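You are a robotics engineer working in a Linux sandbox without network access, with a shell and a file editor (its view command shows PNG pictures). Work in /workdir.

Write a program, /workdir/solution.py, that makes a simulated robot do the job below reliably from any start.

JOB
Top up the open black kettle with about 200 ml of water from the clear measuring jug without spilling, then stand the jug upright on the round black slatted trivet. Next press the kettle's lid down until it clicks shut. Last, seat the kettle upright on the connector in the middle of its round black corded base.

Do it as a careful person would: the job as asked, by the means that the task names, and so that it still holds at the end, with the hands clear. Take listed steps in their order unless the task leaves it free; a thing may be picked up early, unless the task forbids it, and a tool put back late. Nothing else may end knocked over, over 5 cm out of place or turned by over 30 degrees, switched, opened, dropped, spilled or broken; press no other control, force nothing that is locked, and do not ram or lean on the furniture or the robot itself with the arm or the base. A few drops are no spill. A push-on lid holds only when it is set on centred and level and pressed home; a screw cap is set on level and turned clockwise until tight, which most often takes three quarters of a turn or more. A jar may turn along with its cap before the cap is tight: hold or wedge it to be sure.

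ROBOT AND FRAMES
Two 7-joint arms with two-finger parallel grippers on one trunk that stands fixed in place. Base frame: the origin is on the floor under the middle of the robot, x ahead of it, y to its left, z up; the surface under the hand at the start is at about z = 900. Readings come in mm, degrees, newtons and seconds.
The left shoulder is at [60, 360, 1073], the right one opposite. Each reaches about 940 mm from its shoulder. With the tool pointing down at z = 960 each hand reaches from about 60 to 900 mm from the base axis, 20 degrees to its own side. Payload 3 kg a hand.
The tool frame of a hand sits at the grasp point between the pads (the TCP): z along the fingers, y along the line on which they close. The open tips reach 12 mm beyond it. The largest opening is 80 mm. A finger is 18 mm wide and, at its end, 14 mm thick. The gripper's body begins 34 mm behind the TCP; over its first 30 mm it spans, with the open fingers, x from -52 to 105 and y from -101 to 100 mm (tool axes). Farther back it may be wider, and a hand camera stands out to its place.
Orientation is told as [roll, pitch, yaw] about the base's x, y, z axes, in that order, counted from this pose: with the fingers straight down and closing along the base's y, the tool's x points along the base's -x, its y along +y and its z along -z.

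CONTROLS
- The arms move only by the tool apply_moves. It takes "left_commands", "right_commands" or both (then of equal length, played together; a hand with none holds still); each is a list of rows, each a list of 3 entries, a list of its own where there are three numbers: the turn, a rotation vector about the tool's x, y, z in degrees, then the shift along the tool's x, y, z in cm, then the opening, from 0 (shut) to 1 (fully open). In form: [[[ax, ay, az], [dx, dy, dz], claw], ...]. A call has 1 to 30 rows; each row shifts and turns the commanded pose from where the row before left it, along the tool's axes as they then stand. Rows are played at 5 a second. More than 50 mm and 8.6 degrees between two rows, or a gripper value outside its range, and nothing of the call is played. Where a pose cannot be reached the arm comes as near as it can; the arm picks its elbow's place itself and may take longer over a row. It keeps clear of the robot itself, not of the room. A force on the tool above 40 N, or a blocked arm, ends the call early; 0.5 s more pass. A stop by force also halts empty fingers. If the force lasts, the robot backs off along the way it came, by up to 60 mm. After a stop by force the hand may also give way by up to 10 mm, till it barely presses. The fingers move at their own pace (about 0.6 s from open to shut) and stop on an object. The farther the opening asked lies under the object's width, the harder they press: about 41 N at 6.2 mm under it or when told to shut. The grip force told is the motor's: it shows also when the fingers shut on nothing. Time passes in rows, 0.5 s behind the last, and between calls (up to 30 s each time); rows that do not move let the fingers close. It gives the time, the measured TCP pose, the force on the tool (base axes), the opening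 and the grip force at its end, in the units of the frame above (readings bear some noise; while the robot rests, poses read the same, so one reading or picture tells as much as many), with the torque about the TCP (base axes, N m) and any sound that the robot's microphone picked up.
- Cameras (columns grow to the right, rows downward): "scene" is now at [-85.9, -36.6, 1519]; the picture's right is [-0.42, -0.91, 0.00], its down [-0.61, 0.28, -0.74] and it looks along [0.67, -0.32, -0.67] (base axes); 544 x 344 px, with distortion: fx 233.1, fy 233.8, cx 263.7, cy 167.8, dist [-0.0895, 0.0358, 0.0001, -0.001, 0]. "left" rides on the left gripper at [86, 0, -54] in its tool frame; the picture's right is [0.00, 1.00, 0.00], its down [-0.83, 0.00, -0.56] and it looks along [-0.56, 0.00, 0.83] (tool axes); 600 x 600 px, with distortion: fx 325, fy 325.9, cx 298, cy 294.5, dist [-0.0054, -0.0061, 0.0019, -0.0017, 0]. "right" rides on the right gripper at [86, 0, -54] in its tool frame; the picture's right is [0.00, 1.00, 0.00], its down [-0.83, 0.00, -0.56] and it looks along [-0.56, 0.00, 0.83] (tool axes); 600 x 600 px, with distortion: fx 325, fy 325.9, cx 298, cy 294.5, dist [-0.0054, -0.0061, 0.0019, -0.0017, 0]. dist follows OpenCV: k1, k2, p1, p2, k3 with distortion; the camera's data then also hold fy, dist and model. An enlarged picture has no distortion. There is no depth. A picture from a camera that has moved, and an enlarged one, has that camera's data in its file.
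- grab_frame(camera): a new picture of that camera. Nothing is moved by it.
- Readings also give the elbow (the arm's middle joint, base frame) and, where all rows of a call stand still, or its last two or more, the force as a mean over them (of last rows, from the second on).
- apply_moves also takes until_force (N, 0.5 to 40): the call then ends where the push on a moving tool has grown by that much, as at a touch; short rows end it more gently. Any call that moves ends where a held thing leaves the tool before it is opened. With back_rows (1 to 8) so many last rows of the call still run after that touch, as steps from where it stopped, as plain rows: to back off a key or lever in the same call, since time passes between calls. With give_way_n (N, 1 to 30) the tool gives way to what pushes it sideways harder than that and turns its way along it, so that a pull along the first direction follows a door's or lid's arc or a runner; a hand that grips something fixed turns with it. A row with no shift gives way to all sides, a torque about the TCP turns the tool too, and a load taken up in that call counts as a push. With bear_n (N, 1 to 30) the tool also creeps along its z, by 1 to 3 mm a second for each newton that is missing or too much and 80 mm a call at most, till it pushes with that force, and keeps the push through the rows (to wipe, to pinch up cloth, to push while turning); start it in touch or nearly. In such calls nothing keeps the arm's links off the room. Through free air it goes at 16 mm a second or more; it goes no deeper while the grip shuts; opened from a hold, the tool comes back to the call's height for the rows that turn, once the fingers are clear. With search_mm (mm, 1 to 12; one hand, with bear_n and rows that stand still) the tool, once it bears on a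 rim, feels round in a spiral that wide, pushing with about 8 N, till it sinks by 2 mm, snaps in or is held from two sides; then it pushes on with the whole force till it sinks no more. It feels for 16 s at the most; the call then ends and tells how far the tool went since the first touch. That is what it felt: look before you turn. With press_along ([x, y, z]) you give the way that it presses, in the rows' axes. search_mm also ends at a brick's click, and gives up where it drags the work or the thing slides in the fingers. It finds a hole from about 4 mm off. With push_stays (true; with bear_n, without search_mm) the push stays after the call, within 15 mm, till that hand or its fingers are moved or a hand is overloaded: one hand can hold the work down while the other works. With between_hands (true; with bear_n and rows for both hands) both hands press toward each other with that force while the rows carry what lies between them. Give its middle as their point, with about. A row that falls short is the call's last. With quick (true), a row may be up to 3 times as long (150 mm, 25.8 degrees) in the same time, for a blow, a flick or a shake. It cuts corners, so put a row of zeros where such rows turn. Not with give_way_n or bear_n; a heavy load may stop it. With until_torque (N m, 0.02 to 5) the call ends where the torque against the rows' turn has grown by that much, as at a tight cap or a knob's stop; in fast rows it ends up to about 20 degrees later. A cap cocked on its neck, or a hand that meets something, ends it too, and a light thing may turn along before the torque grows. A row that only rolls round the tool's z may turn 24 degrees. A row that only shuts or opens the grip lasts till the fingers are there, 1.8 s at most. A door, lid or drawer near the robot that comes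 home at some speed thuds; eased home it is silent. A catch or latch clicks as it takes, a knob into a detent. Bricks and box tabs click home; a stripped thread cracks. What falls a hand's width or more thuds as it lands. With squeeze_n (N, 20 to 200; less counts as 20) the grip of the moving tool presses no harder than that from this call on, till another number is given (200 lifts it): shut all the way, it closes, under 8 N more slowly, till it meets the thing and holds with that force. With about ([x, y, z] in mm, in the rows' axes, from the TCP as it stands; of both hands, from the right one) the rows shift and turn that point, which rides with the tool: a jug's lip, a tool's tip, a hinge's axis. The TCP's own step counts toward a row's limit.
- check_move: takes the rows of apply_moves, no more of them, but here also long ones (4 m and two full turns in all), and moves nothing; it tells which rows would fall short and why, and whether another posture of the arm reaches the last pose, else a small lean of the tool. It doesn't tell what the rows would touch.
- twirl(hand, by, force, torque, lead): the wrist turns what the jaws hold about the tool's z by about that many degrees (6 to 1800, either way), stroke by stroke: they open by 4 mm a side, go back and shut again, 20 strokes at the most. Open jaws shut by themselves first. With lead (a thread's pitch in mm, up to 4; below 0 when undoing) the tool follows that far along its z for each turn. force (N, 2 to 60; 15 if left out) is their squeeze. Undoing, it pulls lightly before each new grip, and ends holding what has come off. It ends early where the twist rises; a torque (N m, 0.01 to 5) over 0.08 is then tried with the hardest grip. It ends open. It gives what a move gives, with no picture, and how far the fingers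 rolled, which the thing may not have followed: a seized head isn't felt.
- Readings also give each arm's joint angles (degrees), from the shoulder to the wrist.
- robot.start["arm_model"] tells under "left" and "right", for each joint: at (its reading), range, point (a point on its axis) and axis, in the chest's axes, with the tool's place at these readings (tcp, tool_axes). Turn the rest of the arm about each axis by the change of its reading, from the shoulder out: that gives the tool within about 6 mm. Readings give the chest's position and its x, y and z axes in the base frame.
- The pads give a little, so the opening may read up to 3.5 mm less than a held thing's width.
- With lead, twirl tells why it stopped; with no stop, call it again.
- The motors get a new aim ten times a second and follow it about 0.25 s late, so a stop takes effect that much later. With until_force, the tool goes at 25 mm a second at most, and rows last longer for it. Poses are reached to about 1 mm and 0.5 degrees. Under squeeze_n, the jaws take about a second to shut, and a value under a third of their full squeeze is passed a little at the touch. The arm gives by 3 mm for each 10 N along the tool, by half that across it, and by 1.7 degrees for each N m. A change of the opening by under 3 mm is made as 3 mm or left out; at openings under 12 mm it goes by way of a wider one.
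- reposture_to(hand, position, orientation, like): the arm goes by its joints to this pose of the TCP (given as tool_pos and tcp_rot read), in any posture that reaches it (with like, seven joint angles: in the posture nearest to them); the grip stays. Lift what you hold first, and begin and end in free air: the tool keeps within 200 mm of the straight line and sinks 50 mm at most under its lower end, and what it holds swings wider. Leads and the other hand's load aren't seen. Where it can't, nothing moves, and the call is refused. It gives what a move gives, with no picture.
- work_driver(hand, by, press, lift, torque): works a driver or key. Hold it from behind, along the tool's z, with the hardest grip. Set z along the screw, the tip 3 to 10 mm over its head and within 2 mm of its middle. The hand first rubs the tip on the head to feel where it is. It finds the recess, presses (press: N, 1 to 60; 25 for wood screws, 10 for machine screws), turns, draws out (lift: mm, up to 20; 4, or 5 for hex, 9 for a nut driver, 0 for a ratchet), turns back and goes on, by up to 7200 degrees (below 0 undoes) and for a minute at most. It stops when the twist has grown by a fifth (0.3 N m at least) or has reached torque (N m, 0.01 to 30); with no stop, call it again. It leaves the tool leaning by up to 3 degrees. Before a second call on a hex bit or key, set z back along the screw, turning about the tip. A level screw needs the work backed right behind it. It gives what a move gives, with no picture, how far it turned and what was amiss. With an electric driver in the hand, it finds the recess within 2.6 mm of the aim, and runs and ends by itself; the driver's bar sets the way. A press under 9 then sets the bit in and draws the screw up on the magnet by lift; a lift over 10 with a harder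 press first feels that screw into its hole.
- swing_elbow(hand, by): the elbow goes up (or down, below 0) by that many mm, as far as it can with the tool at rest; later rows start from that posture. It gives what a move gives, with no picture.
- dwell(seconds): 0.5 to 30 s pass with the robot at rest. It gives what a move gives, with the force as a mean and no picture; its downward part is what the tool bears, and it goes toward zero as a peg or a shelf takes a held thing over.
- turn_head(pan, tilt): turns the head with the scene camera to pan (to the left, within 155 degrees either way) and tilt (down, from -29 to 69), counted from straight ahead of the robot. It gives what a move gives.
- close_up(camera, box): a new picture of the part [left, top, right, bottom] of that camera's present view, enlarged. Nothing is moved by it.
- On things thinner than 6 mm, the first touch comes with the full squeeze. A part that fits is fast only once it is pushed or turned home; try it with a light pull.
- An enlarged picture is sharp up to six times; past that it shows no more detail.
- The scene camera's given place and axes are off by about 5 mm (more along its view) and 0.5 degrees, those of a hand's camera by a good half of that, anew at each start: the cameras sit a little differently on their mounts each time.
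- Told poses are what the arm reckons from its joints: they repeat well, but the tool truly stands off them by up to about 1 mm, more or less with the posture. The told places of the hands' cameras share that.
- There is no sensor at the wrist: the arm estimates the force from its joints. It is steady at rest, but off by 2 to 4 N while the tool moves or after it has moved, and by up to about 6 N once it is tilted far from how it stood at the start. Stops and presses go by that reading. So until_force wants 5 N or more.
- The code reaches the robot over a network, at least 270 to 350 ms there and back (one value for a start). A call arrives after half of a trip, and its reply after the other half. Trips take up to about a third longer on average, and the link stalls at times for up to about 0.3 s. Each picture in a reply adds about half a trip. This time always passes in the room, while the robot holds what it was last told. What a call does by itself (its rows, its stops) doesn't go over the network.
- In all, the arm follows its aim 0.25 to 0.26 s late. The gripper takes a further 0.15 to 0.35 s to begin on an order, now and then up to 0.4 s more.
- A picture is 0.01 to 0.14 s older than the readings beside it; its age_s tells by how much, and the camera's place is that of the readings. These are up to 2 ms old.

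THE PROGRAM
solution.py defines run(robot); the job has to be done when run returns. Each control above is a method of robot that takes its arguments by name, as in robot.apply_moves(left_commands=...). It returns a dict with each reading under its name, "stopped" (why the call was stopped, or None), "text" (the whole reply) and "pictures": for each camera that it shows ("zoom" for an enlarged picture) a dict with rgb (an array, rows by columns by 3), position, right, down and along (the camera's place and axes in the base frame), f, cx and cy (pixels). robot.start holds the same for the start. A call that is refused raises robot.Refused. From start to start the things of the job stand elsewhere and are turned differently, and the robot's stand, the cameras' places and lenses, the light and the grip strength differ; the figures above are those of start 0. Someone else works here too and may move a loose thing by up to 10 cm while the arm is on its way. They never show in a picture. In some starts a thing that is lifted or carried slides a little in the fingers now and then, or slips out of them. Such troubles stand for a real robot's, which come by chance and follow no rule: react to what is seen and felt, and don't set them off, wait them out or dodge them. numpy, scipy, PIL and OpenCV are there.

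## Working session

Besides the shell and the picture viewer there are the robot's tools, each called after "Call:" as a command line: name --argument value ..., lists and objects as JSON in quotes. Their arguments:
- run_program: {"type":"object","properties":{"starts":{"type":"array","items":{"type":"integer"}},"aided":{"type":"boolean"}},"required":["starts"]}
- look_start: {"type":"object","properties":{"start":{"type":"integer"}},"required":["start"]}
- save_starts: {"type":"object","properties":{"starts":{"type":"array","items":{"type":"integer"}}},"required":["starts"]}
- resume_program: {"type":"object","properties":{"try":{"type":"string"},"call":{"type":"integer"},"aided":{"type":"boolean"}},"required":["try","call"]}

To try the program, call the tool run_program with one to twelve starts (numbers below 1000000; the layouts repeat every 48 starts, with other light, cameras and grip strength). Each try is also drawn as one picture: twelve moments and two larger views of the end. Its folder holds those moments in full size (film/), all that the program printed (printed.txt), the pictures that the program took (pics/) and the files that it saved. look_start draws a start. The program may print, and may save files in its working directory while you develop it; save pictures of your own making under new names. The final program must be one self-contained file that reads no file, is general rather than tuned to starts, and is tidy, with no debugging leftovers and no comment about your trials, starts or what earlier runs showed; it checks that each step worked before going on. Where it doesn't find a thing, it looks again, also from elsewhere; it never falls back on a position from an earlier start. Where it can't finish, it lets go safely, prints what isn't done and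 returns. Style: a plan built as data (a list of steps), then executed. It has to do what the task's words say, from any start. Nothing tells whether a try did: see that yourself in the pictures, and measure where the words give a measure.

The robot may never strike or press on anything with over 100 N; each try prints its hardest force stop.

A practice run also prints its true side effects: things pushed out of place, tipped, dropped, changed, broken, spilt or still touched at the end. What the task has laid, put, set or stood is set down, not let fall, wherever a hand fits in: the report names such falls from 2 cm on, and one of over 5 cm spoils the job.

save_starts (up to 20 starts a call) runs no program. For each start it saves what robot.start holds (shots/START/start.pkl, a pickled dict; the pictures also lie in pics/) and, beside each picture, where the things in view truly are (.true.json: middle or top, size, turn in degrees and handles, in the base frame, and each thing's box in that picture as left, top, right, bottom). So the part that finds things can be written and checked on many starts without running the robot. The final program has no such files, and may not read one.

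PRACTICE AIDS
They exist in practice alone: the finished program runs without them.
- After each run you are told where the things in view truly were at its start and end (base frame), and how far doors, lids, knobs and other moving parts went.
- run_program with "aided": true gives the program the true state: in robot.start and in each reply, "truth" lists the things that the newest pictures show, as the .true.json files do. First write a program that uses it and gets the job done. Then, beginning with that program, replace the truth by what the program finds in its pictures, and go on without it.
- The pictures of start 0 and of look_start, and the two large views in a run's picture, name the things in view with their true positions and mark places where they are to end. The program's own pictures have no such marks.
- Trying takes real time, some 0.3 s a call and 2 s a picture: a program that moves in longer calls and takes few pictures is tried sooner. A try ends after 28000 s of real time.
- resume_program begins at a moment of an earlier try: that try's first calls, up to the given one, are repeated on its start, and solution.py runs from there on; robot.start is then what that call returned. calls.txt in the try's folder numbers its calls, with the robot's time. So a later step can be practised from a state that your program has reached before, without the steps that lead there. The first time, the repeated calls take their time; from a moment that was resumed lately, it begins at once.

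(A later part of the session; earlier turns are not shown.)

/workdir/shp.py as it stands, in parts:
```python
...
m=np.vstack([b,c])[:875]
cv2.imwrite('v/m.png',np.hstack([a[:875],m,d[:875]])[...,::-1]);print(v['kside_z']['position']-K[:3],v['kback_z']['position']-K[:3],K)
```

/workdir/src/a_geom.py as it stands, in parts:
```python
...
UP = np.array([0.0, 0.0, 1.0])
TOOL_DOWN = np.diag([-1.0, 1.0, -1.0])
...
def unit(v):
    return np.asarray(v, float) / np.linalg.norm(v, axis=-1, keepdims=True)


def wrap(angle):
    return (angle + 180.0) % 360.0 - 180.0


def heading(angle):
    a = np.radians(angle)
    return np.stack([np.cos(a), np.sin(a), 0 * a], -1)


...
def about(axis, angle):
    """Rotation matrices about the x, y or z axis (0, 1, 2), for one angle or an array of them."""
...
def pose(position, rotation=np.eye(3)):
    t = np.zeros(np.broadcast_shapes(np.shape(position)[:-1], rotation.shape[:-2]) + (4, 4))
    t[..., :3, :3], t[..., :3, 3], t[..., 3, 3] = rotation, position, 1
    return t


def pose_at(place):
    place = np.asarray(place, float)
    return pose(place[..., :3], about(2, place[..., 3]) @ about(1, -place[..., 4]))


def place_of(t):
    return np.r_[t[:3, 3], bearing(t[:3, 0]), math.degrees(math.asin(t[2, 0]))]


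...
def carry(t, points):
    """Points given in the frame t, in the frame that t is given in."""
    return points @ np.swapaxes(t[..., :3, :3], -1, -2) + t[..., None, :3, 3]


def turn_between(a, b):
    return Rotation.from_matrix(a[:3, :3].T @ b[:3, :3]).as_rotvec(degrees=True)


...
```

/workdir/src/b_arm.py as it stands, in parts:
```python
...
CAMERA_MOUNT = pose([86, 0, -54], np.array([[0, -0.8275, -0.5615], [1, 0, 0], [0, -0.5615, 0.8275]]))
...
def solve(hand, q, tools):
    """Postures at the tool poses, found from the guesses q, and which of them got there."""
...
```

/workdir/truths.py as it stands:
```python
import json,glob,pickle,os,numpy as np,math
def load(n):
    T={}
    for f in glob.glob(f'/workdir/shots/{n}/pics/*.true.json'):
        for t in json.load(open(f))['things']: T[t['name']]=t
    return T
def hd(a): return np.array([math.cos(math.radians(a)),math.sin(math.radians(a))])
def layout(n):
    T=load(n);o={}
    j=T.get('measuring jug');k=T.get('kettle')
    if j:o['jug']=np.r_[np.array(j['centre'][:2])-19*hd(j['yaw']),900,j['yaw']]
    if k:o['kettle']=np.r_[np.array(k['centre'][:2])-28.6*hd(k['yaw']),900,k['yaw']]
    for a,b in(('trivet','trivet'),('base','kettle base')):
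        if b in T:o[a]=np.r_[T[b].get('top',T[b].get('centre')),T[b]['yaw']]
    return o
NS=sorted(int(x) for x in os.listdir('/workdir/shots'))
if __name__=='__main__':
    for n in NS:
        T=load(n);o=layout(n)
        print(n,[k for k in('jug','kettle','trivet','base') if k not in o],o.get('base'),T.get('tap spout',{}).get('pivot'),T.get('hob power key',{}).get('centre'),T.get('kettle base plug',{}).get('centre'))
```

View /workdir/v/m.png

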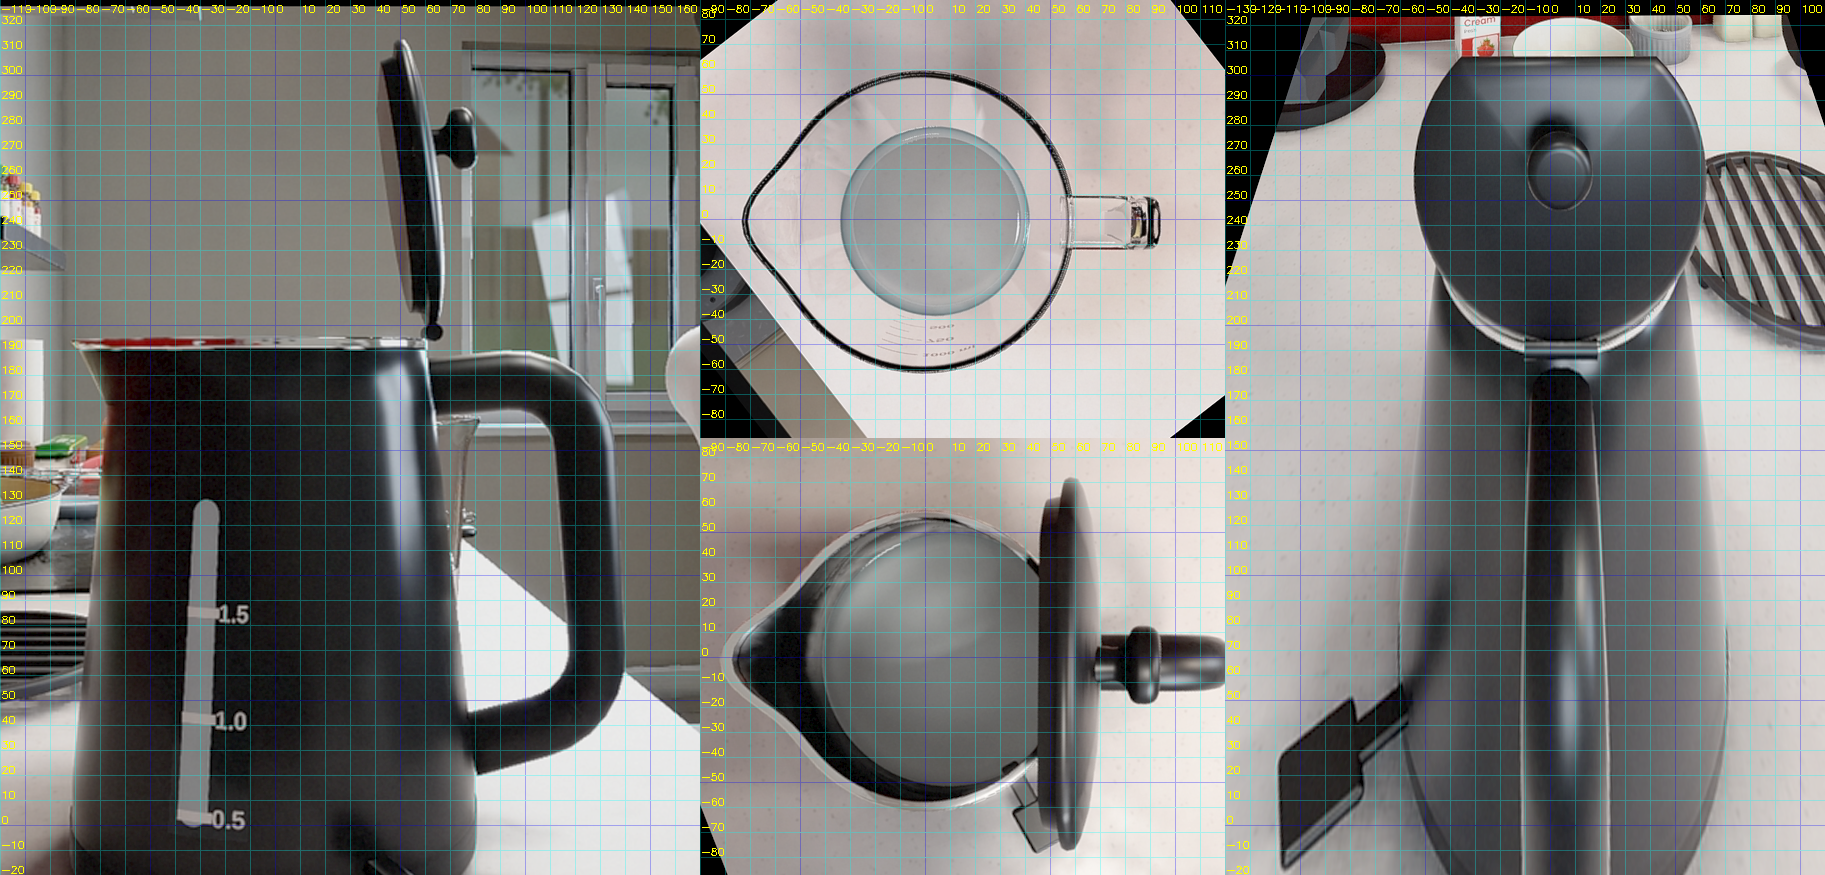

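```bash
cd /workdir && cat > src/d_vision.py <<'EOF'
# ---------------------------------------------------------------- seeing
# Each thing is found by laying the edges of its shape on the edges in the pictures.

def ring(radius, z, count=40):
    return heading(np.linspace(0, 360, count, endpoint=False)) * np.reshape(radius, (-1, 1)) + z * UP


def spouted_ring(radius, z, spout, count=72):
    off_spout = np.linspace(-180, 180, count, endpoint=False)
    return ring(radius + spout * np.exp(-(abs(off_spout) / 21) ** 1.5), z, count)


def turned(profile):
    return np.vstack([ring(radius, z) for radius, z in profile])


def box(low, high):
    return np.array([[x, y, z] for x in (low[0], high[0]) for y in (low[1], high[1]) for z in (low[2], high[2])], float)


def tube(points, radius):
    ball = np.vstack([ring(radius * math.cos(a), radius * math.sin(a), 12) for a in np.linspace(-1.3, 1.3, 7)])
    return [np.vstack([ball + a, ball + b]) for a, b in zip(points, points[1:])]


def lid_frame(angle):
    return pose([63, 0, 198], about(1, angle))


def kettle_solids(lid_angle):
    spout = spouted_ring(60, 195, 21)
    handle = [(62, 176), (96, 178), (112, 173), (122, 159), (126, 120), (128, 70), (124, 56), (112, 45), (80, 34)]
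    lid = [np.vstack([turned([(60, 0), (59, 4), (35, 10)]), turned([(52, -7)])]).clip(-55, 60) + [-61, 0, 0],
           turned([(9, 18), (12, 22), (9, 27)]) + [-73, 0, 0]]
    return ([turned([(76, 0), (78, 6), (78, 20), (70.5, 100), (61, 190), (60, 196)]),
             np.vstack([spout[33:40], [[-63, 0, 165], [-50, 25, 195], [-50, -25, 195]]]),
             carry(pose_at([0, 0, 0, -62, 0]), box((96, -13, 16), (122, 13, 28)))]
            + tube(np.insert(handle, 1, 0, axis=1), 11.3) + [carry(lid_frame(lid_angle), part) for part in lid])


def both_fingers(parts, width):
    return [(np.array(part, float) + [0, width / 2, 0]) * [1, side, 1] for part in parts for side in (1, -1)]


def hand_solids(width):
    fingers = [box((-12, -2, -14), (12, 17, 15)), np.vstack([box((-12, 5, -14), (12, 19, -8)),
                                                               box((-14, 4, -40), (14, 32, -24))])]
    return both_fingers(fingers, width) + [box((-34, -60, -60), (36, 60, -32))]


# The borders on a finger, in the tool frame with the pad's face at y = 0.
FINGER_BORDERS = FINGERS_HERE
# A shape has dark solids, seen by their outline; dark lines; or borders of any contrast.
SHAPES = {
    "jug": {"lines": [np.vstack([spouted_ring(59.2, 145, 12.8)] * 2)[:73]]},
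    "open kettle": {"solids": kettle_solids(82)},
    "shut kettle": {"solids": kettle_solids(0)},
    "trivet": {"solids": [turned([(88, 11), (90, 14.5), (88, 18)])]},
    "base": {"solids": [turned([(88, 2), (90, 5), (90, 22)])]},
}


class View:
    """A picture, the camera's true pose, and a mask of the parts that are not to be trusted."""

    def __init__(self, picture, mount=np.eye(4)):
        axes = np.column_stack([picture["right"], picture["down"], picture["along"]])
        self.told = pose(picture["position"], Rotation.from_matrix(axes).as_matrix())
        self.pose = self.told @ mount
        self.focal = np.array([picture["f"], picture.get("fy", picture["f"])])
        self.centre = np.array([picture["cx"], picture["cy"]])
        self.lens = picture.get("dist", np.zeros(5))
        self.rgb = cv2.GaussianBlur(picture["rgb"].astype(np.float32), (0, 0), 0.6)
        self.light = self.rgb.max(2)
        self.clear = np.ones(self.light.shape, np.uint8)

    def project(self, points):
        p = (points - self.pose[:3, 3]) @ self.pose[:3, :3]
        xy = (p[..., :2] / np.maximum(p[..., 2:], 5)).clip(-1.6, 1.6)
        x, y, r2 = xy[..., :1], xy[..., 1:], (xy ** 2).sum(-1, keepdims=True)
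        k1, k2, p1, p2 = self.lens[:4]
        bent = xy * (1 + k1 * r2 + k2 * r2 ** 2 + 2 * p1 * y + 2 * p2 * x) + r2 * [p2, p1]
        return self.centre + self.focal * bent

    def draw(self, mask, points, value):
        if ((points - self.pose[:3, 3]) @ self.pose[:3, 2]).max() > 20:
            cv2.fillConvexPoly(mask, cv2.convexHull(np.round(self.project(points)).astype(np.int32)), value)

    def hide(self, solids):
        for points in solids:
            self.draw(self.clear, points, 0)

    def hide_balls(self, balls):
        self.hide([tube([ball[:3]] * 2, 0.9 * ball[3])[0] for ball in balls
                   if (ball[:3] - self.pose[:3, 3]) @ self.pose[:3, 2] > ball[3] / 2])

    def sample(self, image, pixels):
        flat = pixels.reshape(-1, pixels.shape[-2], 2).astype(np.float32)
        values = np.vstack([cv2.remap(image, part, None, cv2.INTER_LINEAR)
                            for part in np.array_split(flat, len(flat) // 30000 + 1)])
        return values.reshape(pixels.shape[:-1] + image.shape[2:])

    def sees(self, pixels, normals):
        return (self.sample(self.clear, pixels + 3 * normals) > 0) & (self.sample(self.clear, pixels - 3 * normals) > 0)


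def spread_along(points, pixels, spacing):
    """Points at an even spacing along a line as it is pictured, and its normals there."""
    steps = np.diff(pixels, axis=0)
    ends = np.r_[0, np.cumsum(np.linalg.norm(steps, axis=1) + 1e-9)]
    at = np.arange(spacing / 2, ends[-1], spacing)
    i = np.searchsorted(ends, at) - 1
    share = ((at - ends[i]) / (ends[i + 1] - ends[i]))[:, None]
    return points[i] + share * (points[i + 1] - points[i]), unit(steps[i])[:, ::-1] * [1, -1]


def edges(shape, t, view, spacing=4.0):
    """Points of a shape that show as edges in a view, in its own frame, and their outward normals in the picture."""
    found = [spread_along(line, view.project(carry(t, line)), spacing)
             for line in shape.get("lines", []) + shape.get("borders", [])]
    covered = np.zeros(view.light.shape, np.uint8)
    for solid in shape.get("solids", []):
        pixels = view.project(carry(t, solid))
        hull = cv2.convexHull(pixels.astype(np.float32), returnPoints=False)[:, 0]
        hull = np.r_[hull, hull[0]]
        found.append(spread_along(solid[hull], pixels[hull], spacing))
        view.draw(covered, carry(t, solid), 1)
    points, normals = (np.vstack(part) for part in zip(*found))
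    if not len(points):
        return points, normals
    outside = view.sample(covered, view.project(carry(t, points)) + 3 * normals) == 0
    return points[outside], normals[outside]


def contrast(shape, view, pixels, normals, gap):
    """How much the picture looks like the shape's kind of edge at these pixels, from 0 to 1."""
    inner, outer = (view.sample(view.light, pixels + side * gap * normals) for side in (-1, 1))
    if "lines" in shape:
        inner, outer = view.sample(view.light, pixels), np.minimum(inner, outer)
    change = abs(outer - inner) if "borders" in shape else outer - inner
    return np.maximum(change, 0) / (np.maximum(inner, outer) + 25), change


def line_gap(t, view):
    return max(2.0, 2.2 * view.focal[0] / np.linalg.norm(t[:3, 3] + 145 * t[:3, 2] - view.pose[:3, 3]))


def matches(shape, t, view, reach):
    """Edge points of the shape, their normals, the nearest edges found in the picture, and how clear these are."""
    points, normals = edges(shape, t, view)
    pixels = view.project(carry(t, points))
    seen = view.sees(pixels, normals) if len(points) else np.zeros(0, bool)
    points, normals, pixels = points[seen], normals[seen], pixels[seen]
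    if not len(points):
        return points, normals, pixels, np.zeros(0)
    offsets = np.arange(-reach, reach + 0.1, 0.25)
    probes = pixels[:, None] + offsets[:, None] * normals[:, None]
    strength, change = contrast(shape, view, probes, normals[:, None], line_gap(t, view) if "lines" in shape else 1.2)
    peak = np.zeros(change.shape, bool)
    peak[:, 1:-1] = (change[:, 1:-1] >= change[:, :-2]) & (change[:, 1:-1] > change[:, 2:])
    worth = peak * np.minimum(strength, 0.35) * (1 - 0.5 * (offsets / reach) ** 2)
    best, row = worth.argmax(1), np.arange(len(points))
    return points, normals, probes[row, best], np.clip(peak[row, best] * strength[row, best] / 0.12 - 0.3, 0, 1)


def nudged(t, change):
    return t @ pose(change[:3], Rotation.from_rotvec(change[3:], degrees=True).as_matrix())


def refine(shape, guess, views, leeway, reaches=(9, 7, 5, 4, 3, 3)):
    """The pose that lays the shape's edges best on the pictures, the share of them that fit, and their count.

    leeway says how far the pose may be from the guess, along and about the thing's own axes.
    """
    change, leeway = np.zeros(6), np.maximum(leeway, 1e-4)
    for reach in reaches:
        pairs = [(view, *matches(shape, nudged(guess, change), view, reach)) for view in views]
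        clearness = np.concatenate([pair[4] for pair in pairs])

        def misses(c):
            return np.concatenate([((view.project(carry(nudged(guess, c), points)) - found) * normals).sum(1)
                                   for view, points, normals, found, _ in pairs])

        for _ in range(3):
            miss = misses(change)
            slope = np.column_stack([(misses(change + 0.05 * e) - miss) / 0.05 for e in np.eye(6)])
            weight = 0.3 * clearness / (1 + (miss / (0.25 * reach)) ** 2)
            change -= np.linalg.solve(slope.T * weight @ slope + np.diag(leeway ** -2.0),
                                      slope.T * weight @ miss + change / leeway ** 2)
    fitting = (clearness > 0.3) & (abs(misses(change)) < 2)
    return nudged(guess, change), fitting.sum() / max(len(fitting), 1), len(fitting)


def search(shape, views, low, high, z, yaws, count=6):
    """The likeliest upright poses of a shape between two corners of the counter."""
    step = 5.0 if "lines" in shape else 10.0
    near = np.stack(np.meshgrid(*[np.arange(-40, 40, step) + step / 2] * 2, [0.0]), -1).reshape(-1, 1, 3)
    found = []
    for x in np.arange(low[0] + 40, high[0] + 40, 80):
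        for y in np.arange(low[1] + 40, high[1] + 40, 80):
            for yaw in yaws:
                t, score, total = pose_at([x, y, z, yaw, 0]), 0, 1
                for view in views:
                    points, normals = edges(shape, t, view, 8)
                    if len(points):
                        pixels = view.project(carry(t, points) + near)
                        seen = view.sees(pixels, normals)
                        if "lines" in shape:
                            strength = np.max([contrast(shape, view, pixels + d * normals, normals, 2.5)[0]
                                               for d in (-1.5, 0, 1.5)], 0)
                        else:
                            strength = contrast(shape, view, pixels, normals, 4)[0]
                        score = score + (np.minimum(strength, 0.25 if "lines" in shape else 0.6) * seen).sum(1)
                        total = total + (0.25 + 0.75 * seen).sum(1)
                best = np.argmax(score / total)
                found.append((np.max(score / total), np.r_[[x, y, z] + near[best, 0], yaw, 0]))
    chosen = []
    for _, place in sorted(found, key=lambda f: -f[0]):
        if all(np.linalg.norm(place[:2] - p[:2]) > 25 or abs(wrap(place[3] - p[3])) > 25 for p in chosen):
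            chosen.append(place)
        if len(chosen) == count:
            break
    return pose_at(chosen)


def true_mount(pictures, width):
    """Where a hand's camera really sits, from where it is told to, judged by the fingers in its pictures."""
    to_camera = np.linalg.inv(CAMERA_MOUNT)
    shape = {"borders": [carry(to_camera, border) for border in both_fingers(FINGER_BORDERS, width)]}
    views = [View({**picture, "position": np.zeros(3), "right": [1, 0, 0], "down": [0, 1, 0], "along": UP})
             for picture in pictures]
    shifts = np.stack(np.meshgrid(*[np.arange(-11, 11.1, 0.8)] * 2, np.arange(-15, 15.1, 1.5)), -1).reshape(-1, 1, 3)
    points, normals = edges(shape, np.eye(4), views[0], 8)
    score = np.min([contrast(shape, view, view.project(points + shifts), normals, 2.5)[0] for view in views], 0)
    guess = pose(shifts[np.minimum(score, 0.3).sum(1).argmax(), 0])
    fingers, share, _ = refine(shape, guess, views, [5, 5, 5, 0.3, 0.3, 0.3], (4, 3, 3, 2.5))
    return np.linalg.inv(fingers), share


EOF
cat > fing0.py <<'EOF'
import pickle
for f in('a_geom','b_arm'): exec(open(f'src/{f}.py').read())
np.set_printoptions(suppress=True,precision=2,linewidth=200)
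a=pickle.load(open('runs/013_start0/data.pkl','rb'));p=a['f1']
def ray(u,v):
    K=np.array([[p['f'],0,p['cx']],[0,p['fy'],p['cy']],[0,0,1]]);x,y=cv2.undistortPoints(np.array([[[(u+.5)/2.5-.5,(v+.5)/2.5-.5+350]]],float),K,p['dist'])[0,0]
    return np.array([x,y,1])
C={'A':(1097,125,888,123,406,125),'B':(1187,123,975,122,314,121),'C':(1232,123,1020,122,271,119),'D':(1259,252,1013,253,241,251),'E':(1310,254,1062,255,189,252),'F':(1325,256,1080,256,174,254),'G':(1193,341,975,342,308,341),'H':(1122,340,900,341,380,340),'J':(1418,452,1113,456,78,449),'M':(1310,557,1050,565,188,550)}
for k,c in C.items():
    r1,r2,r3=ray(*c[:2]),ray(*c[2:4]),ray(*c[4:]);d=24.15/(r1[0]-r2[0]);P=carry(CAMERA_MOUNT,np.array([r1*d,r3*d]));print(k,'%.1f'%d,P[0]-[0,40.05,0],P[1]+[0,40.05,0])
print(np.linalg.inv(p['tool'])@pose(p['position'],np.c_[p['right'],p['down'],p['along']]))
EOF
python fing0.py
```

```text
A 93.4 [8.57 0.48 6.37] [8.64 1.05 6.42]
B 91.8 [10.09 10.05  5.42] [10.37 -8.66  5.61]
C 91.6 [10.25 15.09  5.28] [ 10.72 -13.42   5.6 ]
D 78.8 [ 10.47  10.1  -10.08] [10.69 -8.88 -9.93]
E 77.8 [ 11.14  14.53 -10.71] [ 11.46 -13.34 -10.5 ]
F 78.7 [ 10.15  16.62 -10.36] [ 10.48 -15.4  -10.14]
G 89.0 [-7.45  9.33 -9.84] [-7.28 -7.9  -9.72]
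H 87.7 [ -5.95   0.83 -10.38] [ -5.81   0.6  -10.28]
J 62.4 [ 13.11  12.54 -28.09] [ 13.55 -11.59 -27.79]
M 73.5 [ -7.83  11.96 -28.83] [ -7.01 -10.76 -28.27]
[[  0.    -0.83  -0.56  86.43]
 [  1.     0.    -0.    -0.11]
 [  0.    -0.56   0.83 -54.37]
 [  0.     0.     0.     1.  ]]
```

```bash
cd /workdir && python - <<'EOF'
s=open('src/d_vision.py').read()
s=s.replace('FINGERS_HERE','''[[(8.8, 2, 11.6), (8.8, 13, 11.6)], [(8.8, 9.4, 10.5), (9, 9.5, -3)],
                  [(8.9, 14.2, 10), (9.2, 14, -3.5)], [(7, 9.1, -4), (-8, 8.6, -3.8)],
                  [(-8.8, 7.5, -3.8), (-8.4, 1.5, -4)], [(9, 16.5, -5.2), (11.3, 24.2, -20)],
                  [(-9, 9.6, -5), (-10, 17, -19.5)], [(10, 12, -22.2), (-7, 11.5, -22.5)]]''')
open('src/d_vision.py','w').write(s)
EOF
cat > V.py <<'EOF'
import pickle,time,sys,glob
for f in('a_geom','b_arm','c_things','d_vision'): exec(open(f'/workdir/src/{f}.py').read())
from truths import layout,NS,load
np.set_printoptions(suppress=True,precision=1,linewidth=200)
def overlay(view,items,scale=1,reach=3,gamma=.7,box=None):
    im=(255*(view.rgb/255).clip(0,1)**gamma).astype(np.uint8);im[view.clear==0]=im[view.clear==0]//2+np.uint8([0,0,60])
    im=cv2.resize(im,None,fx=scale,fy=scale,interpolation=cv2.INTER_CUBIC)
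    for shape,t in items:
        p,n,f,c=matches(shape,t,view,reach);u=view.project(carry(t,p))
        for a,b,n_,k in zip(u,f,n,c):
            ok=k>.3 and abs((a-b)@n_)<2
            cv2.circle(im,tuple(((a+.5)*scale-.5).round().astype(int).tolist()),1,(0,255,0) if ok else (255,0,255),-1)
    return im
def sheet(ims,cols,out='v/m.png',size=None):
    if size: ims=[cv2.resize(i,size,interpolation=cv2.INTER_AREA) for i in ims]
    H=max(i.shape[0] for i in ims);W=max(i.shape[1] for i in ims)
    ims=[cv2.copyMakeBorder(i,0,H-i.shape[0],0,W-i.shape[1],0) for i in ims]
    while len(ims)%cols: ims.append(ims[0]*0)
    cv2.imwrite(out,np.vstack([np.hstack(ims[i:i+cols]) for i in range(0,len(ims),cols)])[...,::-1])
def vec(t): return np.r_[t[:3,3],turn_between(np.eye(4),t)]
EOF
cat > fing1.py <<'EOF'
from V import *
res=[];ims=[];per=[]
for n in NS:
    s=pickle.load(open(f'shots/{n}/start.pkl','rb'))
    for h in('left','right'):
        p=s['pictures'][h];t=time.time();m,share=true_mount([p],s[h+'_grip_width']);res.append(np.r_[vec(m),share,n,time.time()-t])
        shape={"borders":[carry(np.linalg.inv(CAMERA_MOUNT),b) for b in both_fingers(FINGER_BORDERS,80.1)]}
        v=View({**p,"position":np.zeros(3),"right":[1,0,0],"down":[0,1,0],"along":UP})
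        row=[]
        for b in shape['borders']:
            P,N,F,C=matches({'borders':[b]},np.linalg.inv(m),v,3)
            if (C>.5).sum()>3:
                r=((F-v.project(carry(np.linalg.inv(m),P)))*N).sum(1);k=len(r)//2;ok=C>.5
                row.append([np.median(r[:k][ok[:k]]) if ok[:k].any() else np.nan,np.median(r[k:][ok[k:]]) if ok[k:].any() else np.nan])
            else: row.append([np.nan]*2)
        per.append(row)
        if len(ims)<6 or share<.5: ims.append(overlay(v,[(shape,np.linalg.inv(m))],1.5)[500:])
res=np.array(res);np.set_printoptions(precision=2)
print('mean',res.mean(0),'\nstd',res.std(0),'\nmin',res.min(0),'\nmax',res.max(0))
per=np.array(per);print(np.nanmedian(per,0).reshape(-1,4),np.nanstd(per,0).reshape(-1,4),np.isfinite(per).mean(0).reshape(-1,4))
print(res[res[:,6]<.55])
sheet(ims[:8],2)
EOF
python fing1.py 2>&1 | tail -50
```

```text
mean [ 0.25 -1.14  0.62 -0.09  0.01 -0.    0.87 23.6   0.17] 
std [ 1.74  1.62  3.28  0.06  0.07  0.12  0.05 13.98  0.02] 
min [-4.69 -4.3  -6.83 -0.28 -0.12 -0.29  0.77  0.    0.16] 
max [ 4.35  2.68  7.07  0.02  0.2   0.37  0.97 47.    0.29]
[[-1.   -0.5   0.75  0.25]
 [ 0.75  0.5  -0.5  -0.37]
 [ 1.37  1.5  -1.25 -1.56]
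 [-0.87  0.25  1.19  0.25]
 [ 0.63  0.5  -0.25  0.  ]
 [ 0.   -0.25  0.    0.44]
 [-2.37 -1.31  1.75  0.75]
 [-0.5  -0.63  0.5   0.31]] [[0.8  0.37 0.77 0.49]
 [0.34 0.39 0.42 0.41]
 [0.31 0.28 0.56 0.51]
 [0.42 0.43 0.66 0.62]
 [0.32 0.35 0.47 0.54]
 [0.13 0.13 0.21 0.2 ]
 [0.2  0.26 0.68 0.72]
 [0.48 0.55 0.84 0.8 ]] [[0.97 0.98 1.   1.  ]
 [1.   1.   1.   1.  ]
 [1.   1.   0.91 0.94]
 [1.   1.   1.   1.  ]
 [1.   1.   0.71 0.71]
 [1.   1.   1.   1.  ]
 [1.   1.   0.99 0.99]
 [0.89 0.94 0.95 0.98]]
[]
```

```bash
cd /workdir && cat > fing2.py <<'EOF'
from V import *
import V
S=[pickle.load(open(f'shots/{n}/start.pkl','rb')) for n in NS]
M=[]
for s in S:
    for h in('left','right'):
        tool=pose(s[h+'_tool_pos'],Rotation.from_euler('xyz',s[h+'_tcp_rot'],degrees=True).as_matrix()@TOOL_DOWN)
        M.append(np.r_[vec(np.linalg.inv(tool@CAMERA_MOUNT)@View(s['pictures'][h]).told),s['pictures'][h]['f'],s['pictures'][h]['cx'],s[h+'_grip_width']])
np.set_printoptions(precision=2);print('told mount',np.mean(M,0),np.std(M,0))
B=np.array(FINGER_BORDERS,float);IC=np.linalg.inv(CAMERA_MOUNT)
for it in range(4):
    V.FINGER_BORDERS=B;ms=[];A=[[] for b in B];sh=[]
    for s in S:
      for h in('left','right'):
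        p=s['pictures'][h];w=s[h+'_grip_width'];m,share=true_mount([p],w);ms.append(vec(m));sh.append(share);X=np.linalg.inv(m)
        v=View({**p,"position":np.zeros(3),"right":[1,0,0],"down":[0,1,0],"along":UP})
        for i,b in enumerate(B):
            for side in(1,-1):
                f=lambda b:carry(X@IC,(b+[0,w/2,0])*[1,side,1])
                P,N,F,C=matches({'borders':[f(b)]},np.eye(4),v,3)
                if len(P)<3: continue
                a=np.linalg.norm(P-f(b)[0],axis=1)/np.linalg.norm(b[1]-b[0]);W=np.c_[1-a,a]
                r=lambda b:((v.project(W@f(b))-F)*N).sum(1)
                J=np.column_stack([(r(b+.01*e.reshape(2,3))-r(b))/.01 for e in np.eye(6)]);A[i].append(np.c_[J,r(b),C])
    ms=np.array(ms);print('mean',ms.mean(0),'std',ms.std(0),np.mean(sh))
    for i in range(len(B)):
        a=np.vstack(A[i]);J,r,C=a[:,:6],a[:,6],a[:,7];w=C/(1+r**2)
        d=-np.linalg.solve(J.T*w@J+np.eye(6)*w.sum()*.15,J.T*w@r);B[i]+=d.reshape(2,3);print('  rms %.2f'%np.sqrt((w*r*r).sum()/w.sum()),end='')
    mean=ms.mean(0);mean[[0,4,5]]=0
    B=carry(CAMERA_MOUNT@np.linalg.inv(nudged(np.eye(4),mean))@IC,B.reshape(-1,3)).reshape(B.shape);print()
print([[tuple(round(float(x),1) for x in p) for p in b] for b in B])
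EOF
python fing2.py
```

```text
told mount [  0.13  -0.13  -0.53  -0.05   0.    -0.   325.   298.    79.99] [0.63 0.53 0.35 0.06 0.06 0.06 0.   0.   0.06]
mean [ 0.25 -1.14  0.62 -0.09  0.01 -0.  ] std [1.74 1.62 3.28 0.06 0.07 0.12] 0.8728791258000302
  rms 0.75  rms 0.71  rms 1.42  rms 0.67  rms 0.49  rms 0.28  rms 1.25  rms 0.62
mean [ 0.24  0.   -0.06  0.   -0.01 -0.03] std [1.74 1.6  3.2  0.06 0.07 0.13] 0.970903358193496
  rms 0.61  rms 0.32  rms 0.42  rms 0.32  rms 0.35  rms 0.22  rms 0.62  rms 0.59
mean [ 0.25  0.   -0.02  0.01 -0.02 -0.03] std [1.75 1.6  3.19 0.06 0.07 0.13] 0.9705982853799171
  rms 0.54  rms 0.25  rms 0.29  rms 0.28  rms 0.29  rms 0.22  rms 0.46  rms 0.43
mean [ 0.25  0.   -0.01  0.   -0.02 -0.03] std [1.75 1.6  3.19 0.06 0.07 0.13] 0.97087081303939
  rms 0.53  rms 0.24  rms 0.27  rms 0.27  rms 0.28  rms 0.21  rms 0.44  rms 0.40
[[(8.0, 2.0, 10.4), (8.1, 13.0, 10.6)], [(8.4, 9.6, 9.5), (8.5, 9.6, -4.0)], [(8.6, 14.5, 9.0), (8.9, 14.4, -4.5)], [(6.4, 8.8, -4.9), (-8.6, 8.6, -5.1)], [(-9.4, 7.5, -4.9), (-9.0, 1.5, -5.0)], [(8.5, 16.6, -6.1), (10.6, 24.2, -21.0)], [(-10.0, 9.0, -6.2), (-10.6, 16.9, -20.5)], [(9.4, 12.2, -22.9), (-7.6, 11.7, -23.2)]]
```

```bash
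cd /workdir && python - <<'EOF'
s=open('src/d_vision.py').read()
a=s.index('FINGER_BORDERS =');b=s.index('# A shape has')
s=s[:a]+'''FINGER_BORDERS = [[(8.0, 2.0, 10.4), (8.1, 13.0, 10.6)], [(8.4, 9.6, 9.5), (8.5, 9.6, -4.0)],
                  [(8.6, 14.5, 9.0), (8.9, 14.4, -4.5)], [(6.4, 8.8, -4.9), (-8.6, 8.6, -5.1)],
                  [(-9.4, 7.5, -4.9), (-9.0, 1.5, -5.0)], [(8.5, 16.6, -6.1), (10.6, 24.2, -21.0)],
                  [(-10.0, 9.0, -6.2), (-10.6, 16.9, -20.5)], [(9.4, 12.2, -22.9), (-7.6, 11.7, -23.2)]]
'''+s[b:]
open('src/d_vision.py','w').write(s)
EOF
cat > tv1.py <<'EOF'
from V import *
ims=[]
for n in(0,3):
    a=pickle.load(open(f'runs/013_start{n}/data.pkl','rb'));o=layout(n);views=[]
    for k,h in(('r','right'),('l','left')):
        m,_=true_mount([a[k],a['start'][h]],80);v=View(a[k],m);v.hide([carry(a[k]['tool'],s) for s in hand_solids(80)]);views.append(v)
    items=[]
    for name,sh,yaws,vs,lo,hi in(('kettle','open kettle',range(0,360,20),views,(180,-200),(700,330)),('trivet','trivet',[0],views,(200,-500),(1100,550)),('base','base',[0],views,(200,-500),(1100,550)),('jug','jug',range(0,360,20),views,(150,-600),(650,50))):
        t=time.time();c=search(SHAPES[sh],vs,lo,hi,900,yaws);t1=time.time()-t
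        rs=[refine(SHAPES[sh],g,vs,[20,20,0,0,0,20*(len(yaws)>1)]) for g in c]
        print(n,name,'%.1f %.1f'%(t1,time.time()-t-t1))
        for g,(T,share,cnt) in zip(c,rs): print('    ',place_of(g)[[0,1,3]]-o[name][[0,1,3]],place_of(T)[[0,1,3]]-o[name][[0,1,3]],'%.2f'%share,cnt)
        items.append((SHAPES[sh],max(rs,key=lambda r:r[1])[0]))
    ims+=[overlay(v,items,1.5) for v in views]
sheet(ims,2)
EOF
python tv1.py
```

```text
0 kettle 4.7 0.3
     [-7.9  4.7  8. ] [-5.3  2.4  1.5] 0.79 339
     [ -7.9   4.7 -32. ] [ -3.7   1.7 -38.8] 0.42 307
     [-7.9  4.7 88. ] [-3.7  1.2 90.8] 0.51 287
     [-7.9  4.7 48. ] [-3.5  1.4 47.1] 0.36 342
     [ 12.1 -55.3 168. ] [ 13.1 -55.5 170.1] 0.25 330
     [ -7.9   4.7 168. ] [ -3.7   1.5 164.4] 0.45 276
0 trivet 0.2 0.1
     [-3. -1. 91.] [-2.1  1.2 91. ] 0.82 89
     [ 27. 499.  91.] [ 25.4 491.9  91. ] 0.82 82
     [-393.  339.   91.] [-395.4  329.6   91. ] 0.39 165
     [-413.  359.   91.] [-407.8  359.5   91. ] 0.47 167
     [ 27. 529.  91.] [ 35.5 505.5  91. ] 0.56 82
     [197.  59.  91.] [204.9  55.   91. ] 0.41 51
0 base 0.2 0.1
     [ -39. -498.  -18.] [ -38.2 -497.5  -18. ] 0.60 93
     [  1.   2. -18.] [ -3.4  -4.  -18. ] 0.86 85
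     [-429. -158.  -18.] [-430.9 -163.8  -18. ] 0.36 168
     [ -39. -578.  -18.] [ -32.2 -581.3  -18. ] 0.28 106
     [ 271. -228.  -18.] [ 273.6 -227.6  -18. ] 0.47 34
     [-449. -118.  -18.] [-447.6 -120.4  -18. ] 0.38 171
0 jug 3.1 0.1
     [-0.1 -3.7  7. ] [-1.1 -3.   7.1] 0.76 72
     [ -0.1  -3.7 287. ] [ -0.9  -3.2 283.9] 0.72 71
     [ -0.1  -3.7 -33. ] [-1.  -3.2 -8.4] 0.79 72
     [ -0.1  -3.7 247. ] [ -0.8  -3.4 255.8] 0.76 71
     [ -0.1  -3.7 167. ] [ -1.4  -3.  172.2] 0.67 72
     [-0.1 -3.7 47. ] [-1.1 -2.9 22.9] 0.74 72
3 kettle 4.7 0.2
     [-2.1  4.5 -3. ] [-2.4 -1.6 -0.7] 0.75 298
     [-2.1 -5.5 57. ] [-2.7 -1.7 57.4] 0.51 241
     [ -2.1  -5.5 -43. ] [ -2.3  -1.3 -47.2] 0.39 341
     [ -2.1  -5.5 -83. ] [ -1.7  -1.4 -85.4] 0.37 340
     [ 17.9 -25.5  17. ] [ 18.4 -23.   13.9] 0.33 325
     [ 267.9 -225.5 -203. ] [ 268.5 -225.6 -202.7] 0.31 300
3 trivet 0.2 0.1
     [  -2.    5. -177.] [   0.9   -0.1 -177. ] 0.99 114
     [ 168.  495. -177.] [ 164.7  492.3 -177. ] 0.75 93
     [ 368. -245. -177.] [ 370.1 -251.6 -177. ] 0.51 51
     [-212.  275. -177.] [-206.8  273.7 -177. ] 0.48 153
     [-122. -235. -177.] [-121.8 -238.1 -177. ] 0.52 93
     [ 168. -235. -177.] [ 167.8 -238.9 -177. ] 0.40 83
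3 base 0.2 0.1
     [  -5.    0. -140.] [   1.2   -0.  -140. ] 0.99 95
     [-175. -490. -140.] [-169.2 -496.2 -140. ] 0.75 118
     [ 205. -750. -140.] [ 207.  -748.6 -140. ] 0.54 48
     [-385. -220. -140.] [-378.8 -221.7 -140. ] 0.40 157
     [-315. -740. -140.] [-309.5 -740.8 -140. ] 0.39 95
     [  -5. -740. -140.] [ -12.7 -739.2 -140. ] 0.43 86
3 jug 2.9 0.1
     [ -5.3   3.5 -11. ] [-4.2  1.2 -2.1] 0.91 139
     [  -0.3   -1.5 -191. ] [  -3.1    1.1 -185.8] 0.70 141
     [  -0.3   -1.5 -231. ] [  -2.5    0.2 -228.2] 0.71 139
     [ -5.3   3.5 -71. ] [ -3.7   1.6 -86.9] 0.76 137
     [  -5.3   -1.5 -111. ] [ -3.5   1.3 -94.5] 0.74 138
     [  -5.3   -1.5 -331. ] [-3.5  1.2  5.5] 0.84 139
```

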